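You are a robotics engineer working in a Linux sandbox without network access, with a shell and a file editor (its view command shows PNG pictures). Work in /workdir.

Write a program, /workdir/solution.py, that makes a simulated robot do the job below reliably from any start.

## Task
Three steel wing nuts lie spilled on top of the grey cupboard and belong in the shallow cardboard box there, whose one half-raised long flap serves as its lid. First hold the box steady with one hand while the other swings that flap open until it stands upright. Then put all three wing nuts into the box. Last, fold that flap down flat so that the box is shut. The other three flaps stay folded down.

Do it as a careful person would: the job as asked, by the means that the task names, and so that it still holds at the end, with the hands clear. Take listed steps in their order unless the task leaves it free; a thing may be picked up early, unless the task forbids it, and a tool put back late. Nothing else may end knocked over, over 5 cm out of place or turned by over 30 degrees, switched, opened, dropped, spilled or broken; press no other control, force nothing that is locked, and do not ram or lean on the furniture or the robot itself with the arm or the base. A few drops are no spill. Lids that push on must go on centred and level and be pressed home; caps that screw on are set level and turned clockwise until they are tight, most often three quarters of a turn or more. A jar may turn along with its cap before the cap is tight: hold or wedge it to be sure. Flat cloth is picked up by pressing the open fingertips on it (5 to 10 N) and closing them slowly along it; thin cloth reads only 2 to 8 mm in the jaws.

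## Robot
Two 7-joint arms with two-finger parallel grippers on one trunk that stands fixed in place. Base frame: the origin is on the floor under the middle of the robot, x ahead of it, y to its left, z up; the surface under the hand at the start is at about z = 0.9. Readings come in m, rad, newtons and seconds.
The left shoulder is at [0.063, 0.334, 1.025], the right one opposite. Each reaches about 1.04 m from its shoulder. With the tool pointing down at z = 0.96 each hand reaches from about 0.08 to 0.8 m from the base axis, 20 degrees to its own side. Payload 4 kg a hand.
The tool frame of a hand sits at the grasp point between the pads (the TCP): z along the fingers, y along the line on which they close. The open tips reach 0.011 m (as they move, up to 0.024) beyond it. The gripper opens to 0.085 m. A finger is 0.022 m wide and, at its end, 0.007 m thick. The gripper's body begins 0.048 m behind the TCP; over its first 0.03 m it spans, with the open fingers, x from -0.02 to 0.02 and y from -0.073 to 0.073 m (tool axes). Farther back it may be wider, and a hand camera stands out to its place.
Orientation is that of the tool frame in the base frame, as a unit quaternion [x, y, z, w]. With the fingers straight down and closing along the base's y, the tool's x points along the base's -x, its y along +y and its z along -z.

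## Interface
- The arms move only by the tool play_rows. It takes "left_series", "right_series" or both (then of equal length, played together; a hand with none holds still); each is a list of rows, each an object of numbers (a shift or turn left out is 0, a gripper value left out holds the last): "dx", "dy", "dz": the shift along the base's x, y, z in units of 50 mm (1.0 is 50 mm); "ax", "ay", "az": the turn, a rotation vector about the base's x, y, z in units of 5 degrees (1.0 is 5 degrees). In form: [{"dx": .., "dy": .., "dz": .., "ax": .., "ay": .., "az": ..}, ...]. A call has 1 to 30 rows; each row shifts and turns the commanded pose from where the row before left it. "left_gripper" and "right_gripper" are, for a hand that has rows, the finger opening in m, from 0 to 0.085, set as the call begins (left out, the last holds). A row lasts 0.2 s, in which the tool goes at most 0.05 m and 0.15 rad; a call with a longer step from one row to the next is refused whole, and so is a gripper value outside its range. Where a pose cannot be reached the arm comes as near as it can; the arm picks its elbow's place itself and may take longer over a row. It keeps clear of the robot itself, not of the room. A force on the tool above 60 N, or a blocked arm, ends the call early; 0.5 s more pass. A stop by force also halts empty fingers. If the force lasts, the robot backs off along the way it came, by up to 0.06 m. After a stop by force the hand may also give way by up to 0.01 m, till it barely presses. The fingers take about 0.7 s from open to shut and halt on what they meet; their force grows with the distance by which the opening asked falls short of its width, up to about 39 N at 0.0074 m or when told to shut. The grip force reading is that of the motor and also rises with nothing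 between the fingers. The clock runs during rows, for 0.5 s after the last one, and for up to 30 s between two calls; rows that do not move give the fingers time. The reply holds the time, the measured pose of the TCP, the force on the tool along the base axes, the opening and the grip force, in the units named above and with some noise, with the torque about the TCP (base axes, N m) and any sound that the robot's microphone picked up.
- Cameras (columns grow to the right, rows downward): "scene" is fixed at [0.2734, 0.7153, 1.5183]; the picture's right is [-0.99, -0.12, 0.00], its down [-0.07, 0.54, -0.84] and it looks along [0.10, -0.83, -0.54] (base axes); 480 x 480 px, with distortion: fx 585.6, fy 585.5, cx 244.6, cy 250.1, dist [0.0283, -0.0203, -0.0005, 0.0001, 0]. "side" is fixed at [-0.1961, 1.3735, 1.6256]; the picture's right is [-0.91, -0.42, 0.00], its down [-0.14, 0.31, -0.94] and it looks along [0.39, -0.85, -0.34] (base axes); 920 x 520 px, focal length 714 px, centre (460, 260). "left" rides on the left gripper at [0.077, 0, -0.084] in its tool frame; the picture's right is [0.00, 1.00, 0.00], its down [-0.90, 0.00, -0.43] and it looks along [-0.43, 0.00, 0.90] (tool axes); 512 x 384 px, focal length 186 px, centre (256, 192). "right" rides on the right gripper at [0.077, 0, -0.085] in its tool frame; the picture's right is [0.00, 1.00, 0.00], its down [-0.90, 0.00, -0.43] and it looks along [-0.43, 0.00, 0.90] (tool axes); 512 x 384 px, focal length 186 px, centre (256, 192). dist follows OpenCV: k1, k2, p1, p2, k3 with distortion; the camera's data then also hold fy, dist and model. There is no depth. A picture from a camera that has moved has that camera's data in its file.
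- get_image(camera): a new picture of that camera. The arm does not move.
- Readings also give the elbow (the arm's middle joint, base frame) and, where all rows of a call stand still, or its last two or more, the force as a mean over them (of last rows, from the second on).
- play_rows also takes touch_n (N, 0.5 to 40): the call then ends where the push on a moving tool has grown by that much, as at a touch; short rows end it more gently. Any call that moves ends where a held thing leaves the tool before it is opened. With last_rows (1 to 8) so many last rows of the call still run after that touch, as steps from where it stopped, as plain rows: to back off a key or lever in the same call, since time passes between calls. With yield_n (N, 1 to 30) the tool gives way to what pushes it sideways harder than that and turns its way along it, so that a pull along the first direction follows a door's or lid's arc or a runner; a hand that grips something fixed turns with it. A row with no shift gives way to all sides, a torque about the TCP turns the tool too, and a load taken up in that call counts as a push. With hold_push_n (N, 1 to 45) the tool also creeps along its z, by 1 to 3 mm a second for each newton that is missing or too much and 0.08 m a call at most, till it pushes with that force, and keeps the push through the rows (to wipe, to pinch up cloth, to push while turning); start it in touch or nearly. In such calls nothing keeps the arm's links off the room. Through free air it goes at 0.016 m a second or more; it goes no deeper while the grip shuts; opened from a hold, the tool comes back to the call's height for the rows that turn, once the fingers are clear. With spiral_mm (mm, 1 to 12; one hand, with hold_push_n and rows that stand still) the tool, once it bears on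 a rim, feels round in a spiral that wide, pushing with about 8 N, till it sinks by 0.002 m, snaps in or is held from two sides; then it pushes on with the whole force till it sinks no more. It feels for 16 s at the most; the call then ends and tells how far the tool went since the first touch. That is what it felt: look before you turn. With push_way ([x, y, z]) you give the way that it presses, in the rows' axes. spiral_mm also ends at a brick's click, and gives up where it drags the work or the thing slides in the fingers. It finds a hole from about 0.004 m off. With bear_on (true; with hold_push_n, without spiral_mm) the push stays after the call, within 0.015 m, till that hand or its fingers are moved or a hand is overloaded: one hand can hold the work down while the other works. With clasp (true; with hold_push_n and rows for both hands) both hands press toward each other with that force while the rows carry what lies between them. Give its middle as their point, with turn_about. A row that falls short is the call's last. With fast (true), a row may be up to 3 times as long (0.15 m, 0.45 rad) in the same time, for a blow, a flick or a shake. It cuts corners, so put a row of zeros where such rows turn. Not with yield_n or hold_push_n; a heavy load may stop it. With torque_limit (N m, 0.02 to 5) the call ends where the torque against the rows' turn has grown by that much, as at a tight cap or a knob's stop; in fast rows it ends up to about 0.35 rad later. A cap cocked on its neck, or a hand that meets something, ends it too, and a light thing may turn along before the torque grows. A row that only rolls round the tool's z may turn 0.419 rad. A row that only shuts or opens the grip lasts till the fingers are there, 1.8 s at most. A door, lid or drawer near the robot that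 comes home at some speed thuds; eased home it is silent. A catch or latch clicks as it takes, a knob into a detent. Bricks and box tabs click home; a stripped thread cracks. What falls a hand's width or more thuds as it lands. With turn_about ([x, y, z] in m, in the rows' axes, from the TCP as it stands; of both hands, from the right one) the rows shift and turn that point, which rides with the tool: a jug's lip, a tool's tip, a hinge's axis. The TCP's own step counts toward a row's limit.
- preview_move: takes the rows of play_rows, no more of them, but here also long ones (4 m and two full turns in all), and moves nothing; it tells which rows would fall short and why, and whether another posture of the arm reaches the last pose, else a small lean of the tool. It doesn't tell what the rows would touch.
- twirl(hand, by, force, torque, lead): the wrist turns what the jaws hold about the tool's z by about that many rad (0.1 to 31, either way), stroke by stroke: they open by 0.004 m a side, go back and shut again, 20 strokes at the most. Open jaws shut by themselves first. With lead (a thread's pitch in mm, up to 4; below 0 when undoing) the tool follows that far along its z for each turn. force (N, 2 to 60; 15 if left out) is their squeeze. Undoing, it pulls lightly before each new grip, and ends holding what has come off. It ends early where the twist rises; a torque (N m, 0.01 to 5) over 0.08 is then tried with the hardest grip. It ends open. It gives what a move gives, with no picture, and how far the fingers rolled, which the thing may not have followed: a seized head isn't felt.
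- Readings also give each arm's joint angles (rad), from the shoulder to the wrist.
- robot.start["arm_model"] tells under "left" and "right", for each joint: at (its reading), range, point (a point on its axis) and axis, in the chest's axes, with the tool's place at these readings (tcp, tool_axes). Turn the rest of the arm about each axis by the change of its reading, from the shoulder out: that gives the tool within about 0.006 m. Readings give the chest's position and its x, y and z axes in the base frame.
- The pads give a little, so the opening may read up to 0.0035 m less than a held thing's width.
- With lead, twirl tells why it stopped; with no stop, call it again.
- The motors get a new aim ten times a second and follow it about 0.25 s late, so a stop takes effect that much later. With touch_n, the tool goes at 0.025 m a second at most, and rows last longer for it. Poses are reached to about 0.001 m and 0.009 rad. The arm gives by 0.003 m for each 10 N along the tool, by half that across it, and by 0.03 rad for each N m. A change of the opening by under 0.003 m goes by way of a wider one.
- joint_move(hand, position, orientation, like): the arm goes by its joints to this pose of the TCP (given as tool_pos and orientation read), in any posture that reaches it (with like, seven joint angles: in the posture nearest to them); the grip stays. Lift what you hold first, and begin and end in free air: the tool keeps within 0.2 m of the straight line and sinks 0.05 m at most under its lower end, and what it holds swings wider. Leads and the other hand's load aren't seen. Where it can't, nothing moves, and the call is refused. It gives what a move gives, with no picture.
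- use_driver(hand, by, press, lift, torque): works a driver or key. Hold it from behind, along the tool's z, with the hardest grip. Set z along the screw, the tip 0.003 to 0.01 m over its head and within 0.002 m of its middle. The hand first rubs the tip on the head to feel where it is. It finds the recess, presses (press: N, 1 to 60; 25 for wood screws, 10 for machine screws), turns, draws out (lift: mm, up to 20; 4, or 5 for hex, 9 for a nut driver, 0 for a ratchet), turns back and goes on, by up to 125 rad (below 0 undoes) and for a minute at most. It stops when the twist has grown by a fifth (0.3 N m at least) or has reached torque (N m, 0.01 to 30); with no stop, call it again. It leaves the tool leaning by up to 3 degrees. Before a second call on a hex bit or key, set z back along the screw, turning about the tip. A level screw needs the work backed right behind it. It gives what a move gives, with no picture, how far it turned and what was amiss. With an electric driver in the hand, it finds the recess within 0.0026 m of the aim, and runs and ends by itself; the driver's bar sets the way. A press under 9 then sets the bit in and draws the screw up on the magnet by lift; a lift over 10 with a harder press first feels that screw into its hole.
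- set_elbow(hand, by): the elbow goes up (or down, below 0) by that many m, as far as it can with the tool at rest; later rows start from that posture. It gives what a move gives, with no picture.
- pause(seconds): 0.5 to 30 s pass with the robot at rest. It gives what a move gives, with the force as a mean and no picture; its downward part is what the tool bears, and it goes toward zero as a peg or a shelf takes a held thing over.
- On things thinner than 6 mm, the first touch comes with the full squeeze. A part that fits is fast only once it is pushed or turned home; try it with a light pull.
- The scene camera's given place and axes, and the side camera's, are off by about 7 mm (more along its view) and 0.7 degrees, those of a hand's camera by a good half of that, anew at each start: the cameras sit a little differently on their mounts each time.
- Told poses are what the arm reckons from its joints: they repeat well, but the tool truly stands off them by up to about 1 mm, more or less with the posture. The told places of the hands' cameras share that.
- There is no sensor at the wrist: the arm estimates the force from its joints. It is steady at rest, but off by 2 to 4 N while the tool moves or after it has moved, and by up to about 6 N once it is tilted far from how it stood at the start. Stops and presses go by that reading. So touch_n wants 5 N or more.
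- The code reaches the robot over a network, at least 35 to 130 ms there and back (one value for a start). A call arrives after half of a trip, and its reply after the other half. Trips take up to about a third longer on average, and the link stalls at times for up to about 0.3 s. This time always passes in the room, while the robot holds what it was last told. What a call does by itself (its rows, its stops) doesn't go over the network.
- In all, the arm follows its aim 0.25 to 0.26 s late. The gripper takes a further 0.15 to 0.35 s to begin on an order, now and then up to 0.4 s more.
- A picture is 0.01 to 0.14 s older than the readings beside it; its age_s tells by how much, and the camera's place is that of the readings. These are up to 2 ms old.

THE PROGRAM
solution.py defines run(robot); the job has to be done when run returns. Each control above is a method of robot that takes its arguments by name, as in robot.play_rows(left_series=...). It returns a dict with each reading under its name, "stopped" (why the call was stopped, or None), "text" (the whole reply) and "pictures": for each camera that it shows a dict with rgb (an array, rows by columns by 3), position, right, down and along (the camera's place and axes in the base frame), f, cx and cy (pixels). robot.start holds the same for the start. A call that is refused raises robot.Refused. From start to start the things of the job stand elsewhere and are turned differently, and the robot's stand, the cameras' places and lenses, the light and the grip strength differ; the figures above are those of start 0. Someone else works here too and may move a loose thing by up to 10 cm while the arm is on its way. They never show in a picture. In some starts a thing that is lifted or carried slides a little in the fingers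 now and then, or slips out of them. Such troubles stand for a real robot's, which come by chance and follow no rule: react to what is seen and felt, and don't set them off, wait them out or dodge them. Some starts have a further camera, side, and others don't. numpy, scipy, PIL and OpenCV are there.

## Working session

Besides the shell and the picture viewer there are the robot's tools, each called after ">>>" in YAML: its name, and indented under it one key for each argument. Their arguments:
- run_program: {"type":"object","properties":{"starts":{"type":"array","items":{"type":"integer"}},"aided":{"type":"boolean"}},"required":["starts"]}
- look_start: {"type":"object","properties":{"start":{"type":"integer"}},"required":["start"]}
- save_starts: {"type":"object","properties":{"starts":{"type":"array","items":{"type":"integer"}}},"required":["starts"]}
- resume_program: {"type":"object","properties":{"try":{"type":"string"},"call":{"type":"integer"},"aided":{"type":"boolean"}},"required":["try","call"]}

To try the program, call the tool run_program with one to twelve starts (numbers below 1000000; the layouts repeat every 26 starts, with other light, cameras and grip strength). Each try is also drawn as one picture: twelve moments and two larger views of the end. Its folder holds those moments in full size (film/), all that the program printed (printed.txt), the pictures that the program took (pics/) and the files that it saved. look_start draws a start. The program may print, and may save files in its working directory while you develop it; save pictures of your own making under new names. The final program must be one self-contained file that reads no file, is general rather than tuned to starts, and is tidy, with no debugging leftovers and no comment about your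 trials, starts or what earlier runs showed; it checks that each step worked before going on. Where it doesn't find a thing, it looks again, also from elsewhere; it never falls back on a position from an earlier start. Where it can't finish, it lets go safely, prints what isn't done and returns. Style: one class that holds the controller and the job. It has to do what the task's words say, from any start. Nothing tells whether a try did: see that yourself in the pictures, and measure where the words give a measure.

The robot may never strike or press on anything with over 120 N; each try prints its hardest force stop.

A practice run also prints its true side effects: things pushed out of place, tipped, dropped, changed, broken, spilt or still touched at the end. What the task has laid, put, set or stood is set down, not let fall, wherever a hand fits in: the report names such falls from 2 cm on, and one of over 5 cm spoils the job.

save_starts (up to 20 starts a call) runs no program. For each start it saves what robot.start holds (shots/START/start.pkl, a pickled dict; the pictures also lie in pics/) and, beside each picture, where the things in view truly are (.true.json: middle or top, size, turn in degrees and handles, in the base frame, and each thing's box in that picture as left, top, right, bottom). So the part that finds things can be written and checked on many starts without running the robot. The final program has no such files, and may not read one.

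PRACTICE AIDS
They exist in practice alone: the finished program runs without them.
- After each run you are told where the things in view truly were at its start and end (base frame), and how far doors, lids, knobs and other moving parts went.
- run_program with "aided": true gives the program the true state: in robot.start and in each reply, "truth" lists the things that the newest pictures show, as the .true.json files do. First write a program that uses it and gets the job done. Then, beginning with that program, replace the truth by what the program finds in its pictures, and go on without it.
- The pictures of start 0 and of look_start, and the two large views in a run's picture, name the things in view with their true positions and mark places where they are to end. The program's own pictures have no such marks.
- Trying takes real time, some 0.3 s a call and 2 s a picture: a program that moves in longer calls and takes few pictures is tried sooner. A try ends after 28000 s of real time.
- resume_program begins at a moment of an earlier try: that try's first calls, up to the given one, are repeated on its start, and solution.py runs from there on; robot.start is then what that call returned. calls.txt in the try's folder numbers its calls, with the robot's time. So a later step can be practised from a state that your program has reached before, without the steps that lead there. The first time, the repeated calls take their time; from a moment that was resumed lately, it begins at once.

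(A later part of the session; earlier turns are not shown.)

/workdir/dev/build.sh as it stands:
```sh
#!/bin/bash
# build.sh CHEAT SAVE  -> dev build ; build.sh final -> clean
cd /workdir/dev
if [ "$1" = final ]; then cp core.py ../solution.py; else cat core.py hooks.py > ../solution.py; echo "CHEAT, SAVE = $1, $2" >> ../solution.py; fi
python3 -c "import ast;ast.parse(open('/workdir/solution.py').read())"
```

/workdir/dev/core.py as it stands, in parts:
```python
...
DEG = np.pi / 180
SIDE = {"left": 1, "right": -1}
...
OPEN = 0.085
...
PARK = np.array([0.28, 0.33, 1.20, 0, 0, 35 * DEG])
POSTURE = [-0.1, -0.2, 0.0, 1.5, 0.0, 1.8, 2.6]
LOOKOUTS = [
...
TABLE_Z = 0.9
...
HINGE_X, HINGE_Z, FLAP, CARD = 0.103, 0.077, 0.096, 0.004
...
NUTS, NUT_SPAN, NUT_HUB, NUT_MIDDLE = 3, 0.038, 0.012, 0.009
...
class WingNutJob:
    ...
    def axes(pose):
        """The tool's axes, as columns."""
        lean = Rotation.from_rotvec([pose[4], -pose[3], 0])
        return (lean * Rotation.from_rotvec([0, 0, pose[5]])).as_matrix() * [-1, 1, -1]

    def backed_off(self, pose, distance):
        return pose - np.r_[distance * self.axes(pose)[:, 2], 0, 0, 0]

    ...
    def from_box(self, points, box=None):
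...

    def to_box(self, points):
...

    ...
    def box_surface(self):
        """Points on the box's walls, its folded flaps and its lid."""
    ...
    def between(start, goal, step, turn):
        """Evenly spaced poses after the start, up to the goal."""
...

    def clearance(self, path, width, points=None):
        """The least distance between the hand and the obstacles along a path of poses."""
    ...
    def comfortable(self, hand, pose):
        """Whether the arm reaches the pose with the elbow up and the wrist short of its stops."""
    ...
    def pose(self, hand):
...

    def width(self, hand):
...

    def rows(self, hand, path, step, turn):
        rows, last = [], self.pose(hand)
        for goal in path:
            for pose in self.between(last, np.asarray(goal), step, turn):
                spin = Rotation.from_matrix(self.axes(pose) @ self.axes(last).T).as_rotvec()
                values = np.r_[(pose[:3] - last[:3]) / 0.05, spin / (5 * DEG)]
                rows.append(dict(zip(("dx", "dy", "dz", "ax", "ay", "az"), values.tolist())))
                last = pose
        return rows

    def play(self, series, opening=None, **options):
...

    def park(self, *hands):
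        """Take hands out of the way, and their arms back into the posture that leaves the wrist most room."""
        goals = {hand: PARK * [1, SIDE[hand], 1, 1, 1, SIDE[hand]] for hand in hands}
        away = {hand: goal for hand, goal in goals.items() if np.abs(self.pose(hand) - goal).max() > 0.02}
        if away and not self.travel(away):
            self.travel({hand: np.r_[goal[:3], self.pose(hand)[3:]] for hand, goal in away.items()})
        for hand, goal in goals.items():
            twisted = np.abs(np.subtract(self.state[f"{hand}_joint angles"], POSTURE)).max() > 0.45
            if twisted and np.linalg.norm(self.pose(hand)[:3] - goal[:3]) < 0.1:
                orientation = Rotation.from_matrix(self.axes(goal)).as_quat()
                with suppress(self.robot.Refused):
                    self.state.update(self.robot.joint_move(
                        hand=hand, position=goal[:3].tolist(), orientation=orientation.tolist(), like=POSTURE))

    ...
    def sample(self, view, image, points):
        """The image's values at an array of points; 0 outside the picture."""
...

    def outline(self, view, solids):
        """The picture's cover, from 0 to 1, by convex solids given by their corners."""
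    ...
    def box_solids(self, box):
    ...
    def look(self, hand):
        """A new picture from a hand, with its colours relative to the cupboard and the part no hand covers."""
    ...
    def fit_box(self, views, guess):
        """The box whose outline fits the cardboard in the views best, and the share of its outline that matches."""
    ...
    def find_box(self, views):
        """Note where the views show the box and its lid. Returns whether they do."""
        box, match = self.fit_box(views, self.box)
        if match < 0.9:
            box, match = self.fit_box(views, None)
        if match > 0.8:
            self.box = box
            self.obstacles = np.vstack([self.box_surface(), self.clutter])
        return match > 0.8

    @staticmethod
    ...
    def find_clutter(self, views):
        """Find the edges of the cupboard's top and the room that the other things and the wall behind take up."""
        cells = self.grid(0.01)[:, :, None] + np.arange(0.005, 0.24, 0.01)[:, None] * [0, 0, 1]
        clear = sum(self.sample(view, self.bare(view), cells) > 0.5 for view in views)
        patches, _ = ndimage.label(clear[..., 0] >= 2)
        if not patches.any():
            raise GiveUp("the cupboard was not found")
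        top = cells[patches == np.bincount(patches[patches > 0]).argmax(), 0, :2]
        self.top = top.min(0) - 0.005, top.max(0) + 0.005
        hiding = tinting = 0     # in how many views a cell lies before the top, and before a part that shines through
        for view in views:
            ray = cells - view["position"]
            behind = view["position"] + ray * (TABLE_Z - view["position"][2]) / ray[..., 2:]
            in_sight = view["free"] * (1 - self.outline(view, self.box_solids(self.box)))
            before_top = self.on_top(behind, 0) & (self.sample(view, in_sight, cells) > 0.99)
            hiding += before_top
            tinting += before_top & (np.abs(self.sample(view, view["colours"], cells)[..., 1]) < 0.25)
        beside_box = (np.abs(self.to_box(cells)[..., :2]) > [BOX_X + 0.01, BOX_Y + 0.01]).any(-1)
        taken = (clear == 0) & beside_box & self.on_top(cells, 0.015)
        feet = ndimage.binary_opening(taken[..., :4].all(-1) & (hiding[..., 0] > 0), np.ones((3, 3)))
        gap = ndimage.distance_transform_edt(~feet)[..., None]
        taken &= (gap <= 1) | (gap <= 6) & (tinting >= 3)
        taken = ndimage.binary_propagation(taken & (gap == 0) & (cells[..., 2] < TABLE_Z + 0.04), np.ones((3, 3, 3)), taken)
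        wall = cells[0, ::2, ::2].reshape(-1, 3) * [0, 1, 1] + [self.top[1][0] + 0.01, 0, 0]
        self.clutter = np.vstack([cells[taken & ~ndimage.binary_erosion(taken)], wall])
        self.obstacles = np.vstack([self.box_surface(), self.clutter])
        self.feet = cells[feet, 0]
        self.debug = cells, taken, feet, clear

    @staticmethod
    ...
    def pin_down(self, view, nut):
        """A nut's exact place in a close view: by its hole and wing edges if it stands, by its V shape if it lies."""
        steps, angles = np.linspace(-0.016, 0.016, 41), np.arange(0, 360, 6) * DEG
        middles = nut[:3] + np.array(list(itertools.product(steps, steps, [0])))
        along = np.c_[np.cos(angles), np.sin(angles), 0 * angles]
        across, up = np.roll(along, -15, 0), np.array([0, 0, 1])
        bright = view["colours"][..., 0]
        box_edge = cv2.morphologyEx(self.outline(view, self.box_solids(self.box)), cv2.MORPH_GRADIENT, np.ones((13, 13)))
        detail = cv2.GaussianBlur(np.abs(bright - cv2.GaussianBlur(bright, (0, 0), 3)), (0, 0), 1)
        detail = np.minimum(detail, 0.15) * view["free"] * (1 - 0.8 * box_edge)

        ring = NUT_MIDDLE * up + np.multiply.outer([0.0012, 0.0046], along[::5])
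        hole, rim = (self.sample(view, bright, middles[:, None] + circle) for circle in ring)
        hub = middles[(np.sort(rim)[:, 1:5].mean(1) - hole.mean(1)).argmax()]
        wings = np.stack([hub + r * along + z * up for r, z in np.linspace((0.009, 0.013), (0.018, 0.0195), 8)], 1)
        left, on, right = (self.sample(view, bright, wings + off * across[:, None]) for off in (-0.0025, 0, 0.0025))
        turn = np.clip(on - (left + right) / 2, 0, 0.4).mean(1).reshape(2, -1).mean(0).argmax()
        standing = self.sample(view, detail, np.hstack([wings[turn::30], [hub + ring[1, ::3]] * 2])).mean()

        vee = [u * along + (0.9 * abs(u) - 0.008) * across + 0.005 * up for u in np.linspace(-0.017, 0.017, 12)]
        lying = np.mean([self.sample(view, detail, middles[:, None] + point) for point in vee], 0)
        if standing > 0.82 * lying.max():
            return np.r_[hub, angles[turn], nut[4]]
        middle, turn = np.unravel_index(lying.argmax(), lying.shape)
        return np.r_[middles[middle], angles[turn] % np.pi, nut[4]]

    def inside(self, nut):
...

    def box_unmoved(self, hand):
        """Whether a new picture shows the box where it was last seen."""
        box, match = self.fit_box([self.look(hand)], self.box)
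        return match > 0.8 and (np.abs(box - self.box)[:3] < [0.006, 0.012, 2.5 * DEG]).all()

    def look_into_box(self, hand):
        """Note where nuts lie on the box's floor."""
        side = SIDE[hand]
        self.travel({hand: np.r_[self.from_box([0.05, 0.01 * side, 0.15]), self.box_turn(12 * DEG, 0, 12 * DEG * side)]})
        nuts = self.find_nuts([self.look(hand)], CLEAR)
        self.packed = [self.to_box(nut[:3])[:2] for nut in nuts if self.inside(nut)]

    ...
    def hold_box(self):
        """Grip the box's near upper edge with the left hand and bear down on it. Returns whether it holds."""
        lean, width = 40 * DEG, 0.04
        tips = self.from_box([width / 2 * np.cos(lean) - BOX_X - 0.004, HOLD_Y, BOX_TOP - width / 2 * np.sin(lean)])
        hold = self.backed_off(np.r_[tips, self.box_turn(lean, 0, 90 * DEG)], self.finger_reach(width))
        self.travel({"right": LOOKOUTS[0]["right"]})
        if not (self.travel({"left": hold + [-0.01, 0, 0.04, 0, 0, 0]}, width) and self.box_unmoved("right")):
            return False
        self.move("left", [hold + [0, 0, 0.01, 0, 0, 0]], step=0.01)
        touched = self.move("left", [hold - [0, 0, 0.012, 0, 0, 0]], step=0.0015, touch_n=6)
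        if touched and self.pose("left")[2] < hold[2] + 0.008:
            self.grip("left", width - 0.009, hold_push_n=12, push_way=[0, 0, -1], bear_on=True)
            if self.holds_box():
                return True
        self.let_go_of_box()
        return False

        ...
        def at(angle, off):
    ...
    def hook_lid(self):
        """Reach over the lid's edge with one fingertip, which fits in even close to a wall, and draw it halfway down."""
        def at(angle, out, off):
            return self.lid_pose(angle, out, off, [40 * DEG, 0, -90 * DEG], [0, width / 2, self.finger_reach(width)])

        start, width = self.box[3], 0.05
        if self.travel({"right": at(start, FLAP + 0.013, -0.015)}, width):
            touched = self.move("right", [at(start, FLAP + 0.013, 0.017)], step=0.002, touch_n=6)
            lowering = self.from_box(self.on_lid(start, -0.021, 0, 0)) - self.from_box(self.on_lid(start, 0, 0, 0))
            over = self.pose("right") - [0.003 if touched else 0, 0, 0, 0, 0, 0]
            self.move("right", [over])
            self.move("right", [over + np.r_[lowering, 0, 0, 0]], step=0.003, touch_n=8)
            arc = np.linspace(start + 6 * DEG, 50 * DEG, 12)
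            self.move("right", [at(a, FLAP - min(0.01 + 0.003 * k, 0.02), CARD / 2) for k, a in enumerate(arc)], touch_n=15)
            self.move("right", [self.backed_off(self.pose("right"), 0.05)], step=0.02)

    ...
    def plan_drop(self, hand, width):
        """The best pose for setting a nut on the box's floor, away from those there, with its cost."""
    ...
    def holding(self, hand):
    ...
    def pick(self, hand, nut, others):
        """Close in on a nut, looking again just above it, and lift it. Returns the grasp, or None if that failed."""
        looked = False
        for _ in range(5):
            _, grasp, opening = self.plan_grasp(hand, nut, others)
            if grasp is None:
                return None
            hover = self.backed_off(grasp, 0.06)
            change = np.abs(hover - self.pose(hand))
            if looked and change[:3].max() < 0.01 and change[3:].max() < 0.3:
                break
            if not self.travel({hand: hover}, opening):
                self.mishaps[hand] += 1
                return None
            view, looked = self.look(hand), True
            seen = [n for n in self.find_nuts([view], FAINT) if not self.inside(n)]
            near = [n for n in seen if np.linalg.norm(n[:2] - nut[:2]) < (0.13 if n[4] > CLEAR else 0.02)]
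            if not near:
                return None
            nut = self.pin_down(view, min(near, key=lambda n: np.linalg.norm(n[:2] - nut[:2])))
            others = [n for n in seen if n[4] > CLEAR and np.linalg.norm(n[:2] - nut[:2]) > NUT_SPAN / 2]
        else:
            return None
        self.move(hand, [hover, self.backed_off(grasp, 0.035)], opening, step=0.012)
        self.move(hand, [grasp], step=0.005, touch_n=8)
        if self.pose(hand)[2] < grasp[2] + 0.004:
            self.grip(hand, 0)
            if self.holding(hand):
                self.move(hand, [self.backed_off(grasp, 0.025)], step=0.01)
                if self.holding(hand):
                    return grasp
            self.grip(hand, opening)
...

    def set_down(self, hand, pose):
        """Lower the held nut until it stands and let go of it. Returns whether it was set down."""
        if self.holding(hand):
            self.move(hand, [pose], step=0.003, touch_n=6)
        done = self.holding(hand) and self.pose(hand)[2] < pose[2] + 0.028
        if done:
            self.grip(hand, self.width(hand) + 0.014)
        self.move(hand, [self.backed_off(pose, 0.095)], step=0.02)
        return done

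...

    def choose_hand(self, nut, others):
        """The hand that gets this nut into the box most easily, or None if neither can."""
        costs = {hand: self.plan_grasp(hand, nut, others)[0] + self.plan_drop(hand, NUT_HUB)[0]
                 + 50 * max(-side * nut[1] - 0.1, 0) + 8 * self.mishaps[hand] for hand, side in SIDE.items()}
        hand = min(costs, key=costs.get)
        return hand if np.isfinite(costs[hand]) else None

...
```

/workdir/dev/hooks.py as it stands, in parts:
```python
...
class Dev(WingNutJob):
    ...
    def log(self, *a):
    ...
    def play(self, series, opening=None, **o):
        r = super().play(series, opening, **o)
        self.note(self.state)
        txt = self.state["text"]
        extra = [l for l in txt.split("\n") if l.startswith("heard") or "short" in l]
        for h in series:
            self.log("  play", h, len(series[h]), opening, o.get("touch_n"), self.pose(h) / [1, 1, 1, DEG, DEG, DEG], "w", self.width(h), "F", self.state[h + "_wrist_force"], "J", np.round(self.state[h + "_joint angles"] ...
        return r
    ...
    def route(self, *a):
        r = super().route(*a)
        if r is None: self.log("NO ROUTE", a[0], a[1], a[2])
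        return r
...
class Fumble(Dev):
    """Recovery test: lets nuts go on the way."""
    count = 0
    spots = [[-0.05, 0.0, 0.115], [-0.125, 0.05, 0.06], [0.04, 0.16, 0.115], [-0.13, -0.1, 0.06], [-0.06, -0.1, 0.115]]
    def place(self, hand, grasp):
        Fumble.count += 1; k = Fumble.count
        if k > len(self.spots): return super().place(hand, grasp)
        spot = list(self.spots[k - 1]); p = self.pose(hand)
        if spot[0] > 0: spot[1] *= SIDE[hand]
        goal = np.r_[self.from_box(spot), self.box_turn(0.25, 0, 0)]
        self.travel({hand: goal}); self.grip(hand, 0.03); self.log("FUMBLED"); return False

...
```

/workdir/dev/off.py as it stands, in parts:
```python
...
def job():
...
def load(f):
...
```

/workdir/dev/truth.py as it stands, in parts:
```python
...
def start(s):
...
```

View /workdir/dev/a.png

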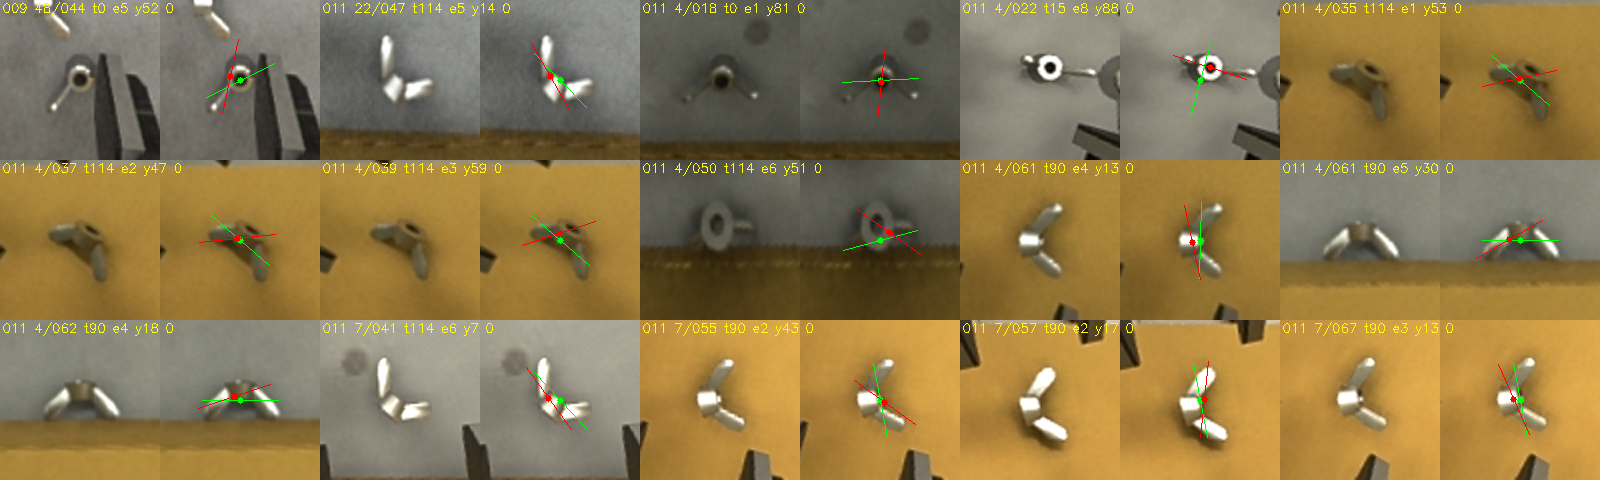

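```bash
cd /workdir/dev; cat > nut9.py <<'E'
from off import *
j=job(); R=pickle.load(open('close.pkl','rb'))
def err(n,t): return np.linalg.norm(n[:2]-t['centre'][:2])*1e3, abs((n[3]/DEG-t['yaw']+90)%180-90)
steps, angles = np.linspace(-0.016, 0.016, 41), np.arange(0, 360, 6) * DEG
along = np.c_[np.cos(angles), np.sin(angles), 0 * angles]
across, up = np.roll(along, -15, 0), np.array([0, 0, 1])
self=j
import collections
U=collections.defaultdict(list); V=collections.defaultdict(list)
for view,nut,t,nm,j.box in R:
    if j.inside(nut) or 5<t['tilt']<60: continue
    middles = nut[:3] + np.array(list(itertools.product(steps, steps, [0])))
    bright = view["colours"][..., 0]
    if t['tilt']<20:
        ring = NUT_MIDDLE * up + np.multiply.outer([0.0012, 0.0046], along[::5])
        hole, rim = (self.sample(view, bright, middles[:, None] + circle) for circle in ring)
        hub = middles[(np.sort(rim)[:, 1:5].mean(1) - hole.mean(1)).argmax()]
        wings = np.stack([hub + r * along + z * up for r, z in np.linspace((0.009, 0.013), (0.018, 0.0195), 8)], 1)
        left, on, right = (self.sample(view, bright, wings + off * across[:, None]) for off in (-0.0025, 0, 0.0025))
        rid=on-(left+right)/2
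        for k,r in dict(pos=np.clip(rid,0,.4),ab=np.clip(abs(rid),0,.4),pos2=np.clip(rid,0,.15)).items():
            h=r.mean(1).reshape(2,-1)
            for k2,sc in dict(mean=h.mean(0),mn=h.min(0),prod=h.prod(0),sq=np.sqrt(h).sum(0)).items():
                U[k,k2].append(err(np.r_[hub,angles[sc.argmax()]],t)[1])
    else:
        box_edge = cv2.morphologyEx(self.outline(view, self.box_solids(self.box)), cv2.MORPH_GRADIENT, np.ones((13, 13)))
        mask=view["free"] * (1 - 0.8 * box_edge)
        C=view['colours']
        maps={}
        for sg in (3,6):
            hp=C-cv2.GaussianBlur(C,(0,0),sg)
            maps['cap%d'%sg]=np.minimum(cv2.GaussianBlur(abs(hp[...,0]),(0,0),1),.15)
            maps['sq%d'%sg]=np.sqrt(cv2.GaussianBlur(abs(hp[...,0]),(0,0),1))
            maps['sqy%d'%sg]=np.sqrt(cv2.GaussianBlur(abs(hp[...,0])+3*np.maximum(-hp[...,1],0),(0,0),1))
            maps['liny%d'%sg]=cv2.GaussianBlur(np.minimum(abs(hp[...,0]),.3)+3*np.maximum(-hp[...,1],0),(0,0),1)
        for k,m in maps.items():
            m=m*mask
            S=lambda pts:np.mean([self.sample(view, m, middles[:, None] + u*along+v*across+0.005*up) for u,v in pts],0)
            on=S([(u,0.9*abs(u)-0.008) for u in np.linspace(-.017,.017,12)])
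            off=S([(0,0.008),(-.004,.011),(.004,.011),(-.017,-.007),(.017,-.007),(0,-.019)])
            for w in (0,.5,1):
                f=on-w*off; a,b=np.unravel_index(f.argmax(),f.shape)
                V[k,w].append(err(np.r_[middles[a],angles[b]],t))
for k,v in U.items(): print(k,np.sort(v)[-6:])
for k,v in V.items(): v=np.array(v); print(k,np.round(np.sort(v[:,0])[[17,-3,-2,-1]],1),np.sort(v[:,1])[[17,-8,-6,-4,-3,-2,-1]])
E
python3 nut9.py
```

```text
('pos', 'mean') [ 4.  4.  6.  6. 79. 81.]
('pos', 'mn') [ 8.  9. 10. 12. 14. 82.]
('pos', 'prod') [ 4.  4.  4.  8. 82. 87.]
('pos', 'sq') [ 4.  4.  4.  4.  8. 81.]
('ab', 'mean') [ 6.  6.  6.  8. 79. 81.]
('ab', 'mn') [10. 11. 12. 12. 15. 16.]
('ab', 'prod') [ 6.  6.  8.  8. 10. 16.]
('ab', 'sq') [4. 5. 5. 6. 6. 8.]
('pos2', 'mean') [ 6.  6.  8. 79. 81. 82.]
('pos2', 'mn') [ 9. 10. 12. 12. 14. 82.]
('pos2', 'prod') [ 5.  8.  8. 14. 82. 87.]
('pos2', 'sq') [ 4.  5.  5.  8. 81. 82.]
('cap3', 0) [3.4 5.4 5.9 5.9] [ 6. 13. 18. 47. 51. 53. 59.]
('cap3', 0.5) [ 3.   5.9  5.9 15.2] [ 9. 18. 47. 53. 53. 54. 59.]
('cap3', 1) [ 3.   5.9  5.9 15.9] [11. 18. 51. 53. 54. 59. 65.]
('sq3', 0) [ 2.7  5.1 10.4 14.7] [ 5. 10. 13. 27. 29. 42. 59.]
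('sq3', 0.5) [ 3.   6.1  8.6 16.3] [ 5. 11. 36. 51. 53. 65. 67.]
('sq3', 1) [ 3.1 10.8 11.8 15.2] [ 5. 29. 36. 45. 65. 65. 85.]
('sqy3', 0) [ 2.   5.2  8.5 15.6] [ 1.  6.  7.  8. 12. 27. 31.]
('sqy3', 0.5) [ 2.   9.4 10.4 15.6] [ 2.  7.  8. 18. 18. 27. 43.]
('sqy3', 1) [ 2.3  9.7 10.4 15.6] [ 3.  8. 11. 14. 18. 27. 37.]
('liny3', 0) [2.  4.6 5.2 5.6] [ 3.  6.  8. 12. 12. 25. 45.]
('liny3', 0.5) [ 1.9  5.   8.3 10.3] [ 2.  8.  8. 24. 25. 26. 51.]
('liny3', 1) [ 2.  10.4 12.7 21.2] [ 3.  8. 12. 14. 18. 21. 43.]
('cap6', 0) [ 4.3  7.3  8.  16.3] [ 7. 19. 20. 30. 51. 55. 59.]
('cap6', 0.5) [ 3.6  7.6  8.  16.3] [ 5. 20. 25. 42. 48. 55. 59.]
('cap6', 1) [ 4.8 10.8 10.8 16.7] [ 9. 28. 42. 59. 59. 61. 73.]
('sq6', 0) [ 3.2  6.1  6.5 14.7] [ 6. 27. 36. 56. 59. 59. 65.]
('sq6', 0.5) [ 2.   7.8  9.5 15.9] [ 4. 27. 36. 53. 53. 55. 65.]
('sq6', 1) [ 2.6  9.3 16.7 17.6] [ 3. 36. 47. 55. 59. 59. 73.]
('sqy6', 0) [ 1.6  9.8 12.1 14.7] [ 1. 12. 14. 38. 42. 42. 50.]
('sqy6', 0.5) [ 1.7 11.3 13.6 15.6] [ 1.  8. 12. 14. 19. 26. 27.]
('sqy6', 1) [ 1.7 14.1 15.6 17. ] [ 1. 10. 14. 19. 20. 27. 38.]
('liny6', 0) [ 1.9  9.3 10.5 16.1] [ 1.  7. 13. 20. 21. 24. 54.]
('liny6', 0.5) [ 2.  11.4 14.6 15. ] [ 1. 12. 19. 27. 32. 38. 42.]
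('liny6', 1) [ 2.  14.2 14.6 17. ] [ 1. 19. 27. 38. 42. 42. 44.]
```

```bash
cd /workdir/dev; python3 - <<'E'
s=open('core.py').read()
def rep(a,b):
    global s
    assert s.count(a)==1,a
    s=s.replace(a,b)
rep("""        detail = cv2.GaussianBlur(np.abs(bright - cv2.GaussianBlur(bright, (0, 0), 3)), (0, 0), 1)
        detail = np.minimum(detail, 0.15) * view["free"] * (1 - 0.8 * box_edge)
""","""        change = view["colours"] - cv2.GaussianBlur(view["colours"], (0, 0), 3)
        detail = np.minimum(np.abs(change[..., 0]), 0.3) + 3 * np.maximum(-change[..., 1], 0)
        detail = cv2.GaussianBlur(detail, (0, 0), 1) * view["free"] * (1 - 0.8 * box_edge)
""")
rep("""        turn = np.clip(on - (left + right) / 2, 0, 0.4).mean(1).reshape(2, -1).mean(0).argmax()
""","""        ridge = np.minimum(np.abs(on - (left + right) / 2), 0.4).mean(1)
        turn = np.sqrt(ridge).reshape(2, -1).sum(0).argmax()
""")
rep("        if standing > 0.82 *","        self.dbg = standing / lying.max(), (np.sort(rim)[:, 1:5].mean(1) - hole.mean(1)).max() / lying.max()\n        if standing > 0.82 *")
open('core.py','w').write(s)
E
cat > nut6.py <<'E'
from off import *
j=job(); R=pickle.load(open('close.pkl','rb')); A=[];B=[]
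def err(n,t): return np.linalg.norm(n[:2]-t['centre'][:2])*1e3, abs((n[3]/DEG-t['yaw']+90)%180-90)
for v,n,t,nm,j.box in R:
    if j.inside(n) or 5<t['tilt']<60: continue
    m=j.pin_down(v,n); row=np.r_[j.dbg,err(m,t)]
    (A if t['tilt']<20 else B).append(row)
A=np.array(A);B=np.array(B)
print(A[np.argsort(A[:,0])][:14]); print(A[np.argsort(A[:,1])][:6]); print(B[np.argsort(-B[:,0])][:10]); print(B[np.argsort(-B[:,1])][:6])
E
python3 nut6.py
```

```text
[[ 0.466  5.778  5.162 52.   ]
 [ 0.58   2.223 14.001 13.   ]
 [ 0.612  5.681  8.201 39.   ]
 [ 0.72   3.927  1.14   3.   ]
 [ 0.725  2.595 17.591 71.   ]
 [ 0.741  6.268  3.178 11.   ]
 [ 0.746  2.512 17.235 71.   ]
 [ 0.784  3.469  4.002  3.   ]
 [ 0.843  4.291  0.86   3.   ]
 [ 0.866  5.195  1.389  2.   ]
 [ 0.87   5.499  1.3    3.   ]
 [ 0.906  5.066  0.922  1.   ]
 [ 0.917  6.347  0.566  1.   ]
 [ 0.928  5.645  0.566  1.   ]]
[[1.381 1.471 1.281 0.   ]
 [1.329 1.563 0.    1.   ]
 [1.41  1.624 1.315 1.   ]
 [1.401 1.686 0.    1.   ]
 [1.269 1.816 0.854 3.   ]
 [1.121 2.07  1.664 2.   ]]
[[ 0.933  1.567  4.22   8.   ]
 [ 0.779  3.537  5.63  25.   ]
 [ 0.731  1.273  3.97  12.   ]
 [ 0.7    0.807  3.805  5.   ]
 [ 0.699  0.728  0.4    4.   ]
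 [ 0.675  0.254  1.414  1.   ]
 [ 0.64   1.137  4.025  6.   ]
 [ 0.612  0.685  2.     2.   ]
 [ 0.596  2.444  3.13   5.   ]
 [ 0.581  0.82   3.239  8.   ]]
[[ 0.428  3.804  2.433 45.   ]
 [ 0.779  3.537  5.63  25.   ]
 [ 0.569  2.735  2.691  0.   ]
 [ 0.596  2.444  3.13   5.   ]
 [ 0.406  2.051  1.005  5.   ]
 [ 0.51   1.981  1.887  1.   ]]
```

```bash
cd /workdir/dev; cp core.py core_tmp.py; for v in 'np.minimum(np.abs(change[..., 0]), 0.3) + 3 * np.maximum(-change[..., 1], 0) * (nut[2] > TABLE_Z)' 'np.maximum(-change[..., 1], 0) if nut[2] > TABLE_Z else np.minimum(np.abs(change[..., 0]), 0.25)'; do python3 - "$v" <<'E'
import sys
s=open('core_tmp.py').read()
s=s.replace("np.minimum(np.abs(change[..., 0]), 0.3) + 3 * np.maximum(-change[..., 1], 0)",sys.argv[1]).replace("standing > 0.82","standing > 0.75")
open('core.py','w').write(s)
E
cat > nut6.py <<'E'
from off import *
j=job(); R=pickle.load(open('close.pkl','rb')); A=[];B=[]
def err(n,t): return np.linalg.norm(n[:2]-t['centre'][:2])*1e3, abs((n[3]/DEG-t['yaw']+90)%180-90)
for v,n,t,nm,j.box in R:
    if j.inside(n) or 5<t['tilt']<60: continue
    m=j.pin_down(v,n); row=np.r_[j.dbg[0],err(m,t),n[2]]
    (A if t['tilt']<20 else B).append(row)
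    if row[1]>5 or row[2]>13: print('  ',nm,t['tilt'],row)
A=np.array(A);B=np.array(B)
print(np.sort(A[:,0])[:10], np.sort(B[:,0])[-8:])
E
python3 nut6.py; done
```

```text
   009_start48/044 0 [ 0.504  5.162 52.     0.9  ]
   011_start4/018 0 [ 0.713  5.474 63.     0.9  ]
   011_start4/050 114 [ 0.43   7.889 51.     0.9  ]
   011_start4/061 90 [ 0.714  6.073 36.     0.9  ]
   011_start4/062 90 [ 0.646  4.652 18.     0.9  ]
[0.504 0.713 0.798 0.799 0.816 0.819 0.855 0.876 0.913 0.917] [0.587 0.646 0.662 0.675 0.697 0.714 0.721 0.843]
   009_start48/044 0 [ 0.5    5.162 52.     0.9  ]
   011_start4/018 0 [ 0.743  5.474 63.     0.9  ]
   011_start4/050 114 [ 0.427  7.889 51.     0.9  ]
   011_start4/061 90 [ 0.737  6.073 36.     0.9  ]
   011_start4/062 90 [ 0.668  4.652 18.     0.9  ]
[0.5   0.743 0.804 0.807 0.828 0.838 0.859 0.861 0.934 0.949] [0.606 0.607 0.654 0.668 0.708 0.737 0.742 0.869]
```

```bash
cd /workdir/dev; python3 - <<'E'
s=open('core.py').read()
def rep(a,b):
    global s
    assert s.count(a)==1,a
    s=s.replace(a,b)
def block(a,b,new):
    global s
    i=s.index(a); k=s.index(b,i); s=s[:i]+new+s[k:]
rep("standing > 0.75","standing > 0.72")
block("        self.dbg =","        if standing","")
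block("    def rows(self, hand","    def park(self",'''    def at(self, hand, pose):
        return (np.abs(self.pose(hand) - pose) < [0.005] * 3 + [0.06] * 3).all()

    def steps(self, hand, path, step):
        """The poses, one for each row, that lead from the hand's own along a path."""
        poses = [self.pose(hand)]
        for goal in path:
            poses += self.between(poses[-1], np.asarray(goal, float), step, 0.13)
        return poses

    def row(self, start, goal):
        spin = Rotation.from_matrix(self.axes(goal) @ self.axes(start).T).as_rotvec()
        values = np.r_[(goal[:3] - start[:3]) / 0.05, spin / (5 * DEG)].round(5)
        return dict(zip(("dx", "dy", "dz", "ax", "ay", "az"), values.tolist()))

    def play(self, series, opening=None, **options):
        """Take hands through their poses, and no farther once one falls behind. Returns whether all arrived."""
        count = max(len(poses) for poses in series.values())
        series = {hand: poses + poses[-1:] * (count - len(poses)) for hand, poses in series.items()}
        if opening is not None:
            options.update({f"{hand}_gripper": float(np.clip(opening, 0, OPEN)) for hand in series})
        for first in range(0, count - 1, 30):
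            chunk = {hand: poses[first:first + 31] for hand, poses in series.items()}
            rows = {f"{hand}_series": list(map(self.row, poses, poses[1:])) for hand, poses in chunk.items()}
            self.state.update(self.robot.play_rows(**rows, **options))
            if self.state["stopped"] or not all(self.at(hand, poses[-1]) for hand, poses in chunk.items()):
                return False
        return True

    def move(self, hand, path, opening=None, step=0.035, **options):
        return self.play({hand: self.steps(hand, path, step)}, opening, **options)

    def grip(self, hand, opening, **options):
        self.play({hand: [self.pose(hand)] * 6}, opening, **options)

    def route(self, hand, start, goal, width):
        """The lowest clear path between two poses, else the roomiest: straight, or up, across and down."""
        margin = np.clip(min(self.clearance([pose], width) for pose in (start, goal)) - 0.002, 0, 0.012)
        direct, roundabout = [[goal]], []
        for height in TABLE_Z + np.array([0.13, 0.17, 0.22, 0.27, 0.31]):
            rise = [[p + [0, 0, lift, 0, 0, 0], self.backed_off(p, lift / -self.axes(p)[2, 2])]
                    for p, lift in ((p, max(height - p[2], 0)) for p in (start, goal))]
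            for up, down in itertools.product(*rise):
                direct.append([up, down, goal])
                front = np.r_[self.top[0][0] + 0.07 if self.top else PARK[0], (up[1] + down[1]) / 2, height]
                roundabout.append([up, np.r_[front, up[3:]], np.r_[front, down[3:]], down, goal])
        best = -1, [goal]
        for path in direct + roundabout:
            if all(self.comfortable(hand, p) for p in path[:-1] if not np.allclose(p, start)):
                room = self.clearance([start] + path, width)
                if room > margin:
                    return path
                best = max(best, (room + 0.001 * path[0][2] - 0.0001 * len(path), path), key=lambda option: option[0])
        return best[1]

    def travel(self, goals, opening=None):
        """Take one hand or both to these poses, clear of the box and the other things. Returns whether they arrived."""
        paths = {hand: self.route(hand, self.pose(hand), np.asarray(goal, float), max(self.width(hand), opening or 0))
                 for hand, goal in goals.items()}
        return self.play({hand: self.steps(hand, path, 0.04) for hand, path in paths.items()}, opening)

''')
rep('''        touched = self.move("left", [hold - [0, 0, 0.012, 0, 0, 0]], step=0.0015, touch_n=6)
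        if touched and self.pose''','''        self.move("left", [hold - [0, 0, 0.012, 0, 0, 0]], step=0.0015, touch_n=6)
        if self.state["stopped"] and self.pose''')
rep('''            touched = self.move("right", [at(start, FLAP + 0.013, 0.017)], step=0.002, touch_n=6)
''','''            self.move("right", [at(start, FLAP + 0.013, 0.017)], step=0.002, touch_n=6)
''')
rep("[0.003 if touched else 0,",'[0.003 if self.state["stopped"] else 0,')
block("    def box_unmoved","    def look_into_box",'''    def box_unmoved(self, hand):
        """Whether a new picture shows the box where it was last seen; if it stands elsewhere, that is noted."""
        box, match = self.fit_box([self.look(hand)], self.box)
        moved = (np.abs(box - self.box)[:3] > [0.004, 0.012, 2 * DEG]).any()
        if moved and match > 0.9:
            self.note_box(np.r_[box[:3], self.box[3]])
        return match > 0.8 and not moved

''')
rep('''            self.box = box
            self.obstacles = np.vstack([self.box_surface(), self.clutter])
        return match > 0.8
''','''            self.note_box(box)
        return match > 0.8

    def note_box(self, box):
        self.box = box
        self.obstacles = np.vstack([self.box_surface(), self.clutter])
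''')
rep('''        self.obstacles = np.vstack([self.box_surface(), self.clutter])
        self.feet = cells[feet, 0]
''','''        self.feet = cells[feet, 0]
        self.note_box(self.box)
''')
rep('''        looked = False
        for _ in range(5):
            _, grasp''','''        for looks in range(4):
            _, grasp''')
rep("            if looked and change[:3]","            if looks and change[:3]")
rep('''            view, looked = self.look(hand), True
''','''            if looks == 3:
                break
            view = self.look(hand)
''')
rep('''> NUT_SPAN / 2]
        else:
            return None
''','''> NUT_SPAN / 2]
''')
block("    def set_down","    def choose_hand",'''    def set_down(self, hand, pose, leeway):
        """Lower the held nut until it stands and let go of it, unless it stands too high. Returns whether it was let go."""
        if self.holding(hand):
            self.move(hand, [pose], step=0.003, touch_n=6)
        done = self.holding(hand) and self.pose(hand)[2] < pose[2] + leeway
        if done:
            self.grip(hand, self.width(hand) + 0.014)
        self.move(hand, [self.backed_off(pose, 0.095)], step=0.02)
        return done

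    def place(self, hand, grasp):
        """Carry the held nut low over the near flap and set it down in the box, or else back. Returns whether it is in."""
        for _ in range(3):
            _, drop = self.plan_drop(hand, self.width(hand))
            if drop is None:
                break
            above = self.backed_off(drop, 0.092 / -self.axes(drop)[2, 2])
            if not self.travel({hand: np.r_[self.from_box([-0.05, *self.to_box(above[:3])[1:]]), above[3:]]}):
                break
            if self.holding(hand) and self.box_unmoved(hand):
                self.move(hand, [above, self.backed_off(drop, 0.032)], step=0.022)
                if self.set_down(hand, drop, 0.028):
                    return True
            if not self.holding(hand):
                break
        self.grip(hand, 0)
        if self.holding(hand):
            self.travel({hand: self.backed_off(grasp, 0.035)})
            self.set_down(hand, grasp, np.inf)
            self.mishaps[hand] += 1
        return False

''')
open('core.py','w').write(s)

s=open('hooks.py').read()
rep('''        r = super().play(series, opening, **o)
''','''        ok = super().play(series, opening, **o); r = self.state["stopped"]
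        if not ok and not r: r = "SHORT"
''')
rep('''*extra)
        return r''','''*extra)
        return ok''')
rep('''        if r is None: self.log("NO ROUTE", a[0], a[1], a[2])''','''        room = self.clearance([a[1]] + r, a[3])
        if room < 0.004 or len(r) > 3: self.log("TIGHT ROUTE %.3f" % room, a[0], a[1], *r)''')
rep("spots = [[-0.05, 0.0, 0.115], [-0.125, 0.05, 0.06], [0.04, 0.16, 0.115], [-0.13, -0.1, 0.06], [-0.06, -0.1, 0.115]]","spots = [[-0.05, 0.0, 0.125], [-0.135, 0.05, 0.12], [-0.02, 0.13, 0.125], [-0.15, -0.1, 0.12], [-0.07, -0.1, 0.125]]")
rep("if spot[0] > 0: spot[1] *= SIDE[hand]","if k == 3: spot[1] *= SIDE[hand]")
rep("self.grip(hand, 0.03); self.log","self.grip(hand, self.width(hand) + 0.014); self.log")
open('hooks.py','w').write(s)
E
grep -n "self.move(\|self.play(\|self.grip(" core.py | grep "=.*self\.\(move\|play\|grip\)(\|if .*self\.\(move\|play\|grip\)("; grep -n "self.top" core.py
```

```text
62:        self.top = None                     # the lowest and highest x and y of the cupboard's top
232:                front = np.r_[self.top[0][0] + 0.07 if self.top else PARK[0], (up[1] + down[1]) / 2, height]
401:        return ((points[..., :2] > self.top[0] + margin) & (points[..., :2] < self.top[1] - margin)).all(-1)
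411:        self.top = top.min(0) - 0.005, top.max(0) + 0.005
426:        wall = cells[0, ::2, ::2].reshape(-1, 3) * [0, 1, 1] + [self.top[1][0] + 0.01, 0, 0]
```

```bash
cd /workdir/dev; python3 - <<'E'
s=open('core.py').read()
s=s.replace("self.top[0][0] + 0.07 if self.top else PARK[0]","DETOUR_X")
s=s.replace("POSTURE = ","DETOUR_X = 0.39     # where a hand goes round what stands on the cupboard\nPOSTURE = ",1)
open('core.py','w').write(s)
E
./build.sh 0 3
```

```text
(no output)
```

>>> run_program:
  starts: [13,22,4,7]
  aided: true

```text
start 13: the program ran to its end; ended at 424 s after 245 calls; force stops 0; side effects: none; picture: runs/012_start13/film.png
truly, at the start (base frame, m): sample carton middle [0.674, -0.101, 0.937], turned 91.0 degrees; sample carton front flap middle [0.743, -0.1, 1.011], turned to 45.0 degrees (shut 90.0, open 0.0); wing nut middle [0.388, 0.076, 0.91], turned -120.0 degrees; wing nut middle [0.438, -0.009, 0.91], turned 91.0 degrees; wing nut middle [0.361, 0.233, 0.91], turned -61.0 degrees; glue remover spray trigger middle [0.628, 0.271, 1.08], turned to -0.0 degrees (shut 0.0, open 20.0); glue remover spray middle [0.628, 0.241, 1.012], turned -90.0 degrees; measuring jug middle [0.438, 0.401, 0.972], turned -90.0 degrees; sample carton back flap middle [0.618, -0.101, 0.982], turned to 84.0 degrees (shut 90.0, open 0.0); sample carton right flap middle [0.672, 0.062, 0.972], turned to 89.4 degrees (shut 90.0, open 0.0); sample carton left flap middle [0.676, -0.264, 0.972], turned to 89.4 degrees (shut 90.0, open 0.0)
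truly, at the end (base frame, m): sample carton middle [0.675, -0.101, 0.937], turned 90.0 degrees; sample carton front flap middle [0.731, -0.101, 0.977], turned to 90.6 degrees (shut 90.0, open 0.0); wing nut middle [0.677, -0.199, 0.913], turned 102.0 degrees; wing nut middle [0.72, -0.138, 0.918], turned -179.0 degrees; wing nut middle [0.724, -0.079, 0.918], turned -1.0 degrees; measuring jug middle [0.438, 0.401, 0.972], turned -90.0 degrees; gear oil bottle middle [0.458, 0.58, 1.011], turned -90.0 degrees; glue remover spray trigger middle [0.628, 0.271, 1.08], turned to -0.0 degrees (shut 0.0, open 20.0); glue remover spray middle [0.628, 0.241, 1.012], turned -90.0 degrees
truly, parts that move: sample carton front flap turns from 90 (shut) to 0 (open) degrees: 45 at the start, -1.1 to 90.6 on the way, 90.6 at the end; glue remover spray trigger turns from 0 (shut) to 20 (open) degrees: -0 at the start, -0 to -0 on the way, -0 at the end; sample carton back flap turns from 90 (shut) to 0 (open) degrees: 84 at the start, 84 to 90.6 on the way, 90.4 at the end; sample carton right flap turns from 90 (shut) to 0 (open) degrees: 89.4 at the start, 89.4 to 90.2 on the way, 90 at the end; sample carton left flap turns from 90 (shut) to 0 (open) degrees: 89.4 at the start, 89.4 to 90.2 on the way, 90 at the end
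Not sure: 1 of the wing nuts can be seen neither in the box nor on the cupboard.

start 22: the program ran to its end; ended at 503 s after 282 calls; force stops 0; side effects: wing nut on the floor; picture: runs/012_start22/film.png
truly, at the start (base frame, m): sample carton middle [0.681, -0.137, 0.937], turned 88.0 degrees; sample carton front flap middle [0.75, -0.139, 1.011], turned to 45.0 degrees (shut 90.0, open 0.0); wing nut middle [0.418, -0.223, 0.91], turned -173.0 degrees; sample carton top [0.681, -0.137, 0.908], turned 88.0 degrees; wing nut middle [0.473, -0.094, 0.91], turned 70.0 degrees; wing nut middle [0.405, 0.246, 0.91], turned -37.0 degrees; sample carton back flap middle [0.625, -0.135, 0.982], turned to 84.0 degrees (shut 90.0, open 0.0); glue remover spray trigger middle [0.67, 0.235, 1.08], turned to -0.0 degrees (shut 0.0, open 20.0); measuring jug middle [0.48, 0.365, 0.972], turned -90.0 degrees; sample carton left flap middle [0.676, -0.3, 0.972], turned to 89.4 degrees (shut 90.0, open 0.0); glue remover spray middle [0.67, 0.205, 1.012], turned -90.0 degrees; sample carton right flap middle [0.686, 0.026, 0.972], turned to 89.4 degrees (shut 90.0, open 0.0)
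truly, at the end (base frame, m): sample carton middle [0.693, -0.199, 0.937], turned 90.0 degrees; sample carton front flap middle [0.749, -0.199, 0.977], turned to 90.6 degrees (shut 90.0, open 0.0); wing nut middle [0.755, -0.467, 0.005], turned 44.0 degrees; sample carton top [0.693, -0.199, 0.908], turned 90.0 degrees; wing nut middle [0.737, -0.205, 0.914], turned -179.0 degrees; wing nut middle [0.735, -0.164, 0.918], turned 0.0 degrees; measuring jug middle [0.48, 0.365, 0.972], turned -90.0 degrees; lid middle [0.5, 0.544, 1.115], turned -90.0 degrees; gear oil bottle middle [0.5, 0.544, 1.011], turned -90.0 degrees; glue remover spray trigger middle [0.67, 0.235, 1.08], turned to -0.0 degrees (shut 0.0, open 20.0); sample carton back flap middle [0.638, -0.199, 0.977], turned to 90.4 degrees (shut 90.0, open 0.0)
truly, parts that move: sample carton front flap turns from 90 (shut) to 0 (open) degrees: 45 at the start, -1 to 90.6 on the way, 90.6 at the end; sample carton back flap turns from 90 (shut) to 0 (open) degrees: 84 at the start, 84 to 90.6 on the way, 90.4 at the end; glue remover spray trigger turns from 0 (shut) to 20 (open) degrees: -0 at the start, -0 to -0 on the way, -0 at the end; sample carton left flap turns from 90 (shut) to 0 (open) degrees: 89.4 at the start, 89.4 to 91.1 on the way, 90.9 at the end; sample carton right flap turns from 90 (shut) to 0 (open) degrees: 89.4 at the start, 89.4 to 91 on the way, 90.8 at the end
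Not sure: 1 of the wing nuts can be seen neither in the box nor on the cupboard.

start 4: the program ran to its end; ended at 386 s after 220 calls; force stops 0; side effects: none; picture: runs/012_start4/film.png
truly, at the start (base frame, m): sample carton middle [0.56, -0.105, 0.937], turned 90.0 degrees; sample carton front flap middle [0.629, -0.105, 1.011], turned to 45.0 degrees (shut 90.0, open 0.0); wing nut middle [0.417, -0.083, 0.91], turned 93.0 degrees; wing nut middle [0.453, 0.132, 0.91], turned -170.0 degrees; wing nut middle [0.472, 0.214, 0.91], turned 78.0 degrees; sample carton back flap middle [0.504, -0.105, 0.982], turned to 84.0 degrees (shut 90.0, open 0.0); sample carton left flap middle [0.56, -0.268, 0.972], turned to 89.4 degrees (shut 90.0, open 0.0); glue remover spray trigger middle [0.62, 0.215, 1.08], turned to -0.0 degrees (shut 0.0, open 20.0); sample carton right flap middle [0.56, 0.058, 0.972], turned to 89.4 degrees (shut 90.0, open 0.0); measuring jug middle [0.43, 0.344, 0.972], turned -90.0 degrees; glue remover spray middle [0.62, 0.184, 1.012], turned -90.0 degrees; lid middle [0.45, 0.525, 1.115], turned -90.0 degrees
truly, at the end (base frame, m): sample carton middle [0.561, -0.104, 0.937], turned 90.0 degrees; sample carton front flap middle [0.617, -0.104, 0.977], turned to 90.6 degrees (shut 90.0, open 0.0); wing nut middle [0.59, -0.07, 0.918], turned 180.0 degrees; wing nut middle [0.588, -0.154, 0.913], turned 180.0 degrees; wing nut middle [0.607, -0.135, 0.918], turned -163.0 degrees; lid middle [0.45, 0.525, 1.115], turned -90.0 degrees; measuring jug middle [0.43, 0.344, 0.972], turned -90.0 degrees; gear oil bottle middle [0.45, 0.525, 1.011], turned -90.0 degrees; sample carton left flap middle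 [0.562, -0.267, 0.972], turned to 90.0 degrees (shut 90.0, open 0.0); glue remover spray trigger middle [0.62, 0.215, 1.08], turned to -0.0 degrees (shut 0.0, open 20.0); sample carton back flap middle [0.506, -0.104, 0.977], turned to 90.4 degrees (shut 90.0, open 0.0); glue remover spray middle [0.62, 0.184, 1.012], turned -90.0 degrees
truly, parts that move: sample carton front flap turns from 90 (shut) to 0 (open) degrees: 45 at the start, -1.6 to 90.6 on the way, 90.6 at the end; sample carton back flap turns from 90 (shut) to 0 (open) degrees: 84 at the start, 84 to 90.6 on the way, 90.4 at the end; sample carton left flap turns from 90 (shut) to 0 (open) degrees: 89.4 at the start, 89.4 to 90.2 on the way, 90 at the end; glue remover spray trigger turns from 0 (shut) to 20 (open) degrees: -0 at the start, -0 to -0 on the way, -0 at the end; sample carton right flap turns from 90 (shut) to 0 (open) degrees: 89.4 at the start, 89.4 to 90.2 on the way, 90 at the end

start 7: the program ran to its end; ended at 412 s after 238 calls; force stops 0; side effects: none; picture: runs/012_start7/film.png
truly, at the start (base frame, m): sample carton middle [0.61, -0.166, 0.937], turned 90.0 degrees; sample carton front flap middle [0.679, -0.166, 1.011], turned to 45.0 degrees (shut 90.0, open 0.0); wing nut middle [0.44, -0.113, 0.91], turned -54.0 degrees; wing nut middle [0.363, 0.096, 0.91], turned -47.0 degrees; wing nut middle [0.524, 0.139, 0.91], turned -54.0 degrees; sample carton back flap middle [0.554, -0.166, 0.982], turned to 84.0 degrees (shut 90.0, open 0.0); measuring jug middle [0.48, 0.285, 0.972], turned -90.0 degrees; sample carton left flap middle [0.61, -0.329, 0.972], turned to 89.4 degrees (shut 90.0, open 0.0); glue remover spray trigger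 middle [0.67, 0.155, 1.08], turned to -0.0 degrees (shut 0.0, open 20.0); sample carton right flap middle [0.61, -0.003, 0.972], turned to 89.4 degrees (shut 90.0, open 0.0); glue remover spray middle [0.67, 0.125, 1.012], turned -90.0 degrees; lid middle [0.5, 0.464, 1.115], turned -90.0 degrees; gear oil bottle middle [0.5, 0.464, 1.011], turned -90.0 degrees
truly, at the end (base frame, m): sample carton middle [0.654, -0.185, 0.937], turned 91.0 degrees; sample carton front flap middle [0.709, -0.184, 0.977], turned to 90.6 degrees (shut 90.0, open 0.0); wing nut middle [0.704, -0.158, 0.913], turned 0.0 degrees; wing nut middle [0.71, -0.248, 0.918], turned 2.0 degrees; wing nut middle [0.694, -0.203, 0.913], turned -13.0 degrees; lid middle [0.5, 0.464, 1.115], turned -90.0 degrees; measuring jug middle [0.48, 0.285, 0.972], turned -90.0 degrees; gear oil bottle middle [0.5, 0.464, 1.011], turned -90.0 degrees; sample carton back flap middle [0.598, -0.186, 0.977], turned to 90.3 degrees (shut 90.0, open 0.0); sample carton left flap middle [0.656, -0.348, 0.972], turned to 90.0 degrees (shut 90.0, open 0.0); glue remover spray trigger middle [0.67, 0.155, 1.08], turned to -0.0 degrees (shut 0.0, open 20.0)
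truly, parts that move: sample carton front flap turns from 90 (shut) to 0 (open) degrees: 45 at the start, 0.2 to 90.6 on the way, 90.6 at the end; sample carton back flap turns from 90 (shut) to 0 (open) degrees: 84 at the start, 84 to 90.6 on the way, 90.3 at the end; sample carton left flap turns from 90 (shut) to 0 (open) degrees: 89.4 at the start, 89.4 to 90.2 on the way, 90 at the end; glue remover spray trigger turns from 0 (shut) to 20 (open) degrees: -0 at the start, -0 to -0 on the way, -0 at the end; sample carton right flap turns from 90 (shut) to 0 (open) degrees: 89.4 at the start, 89.4 to 90.2 on the way, 90 at the end
```

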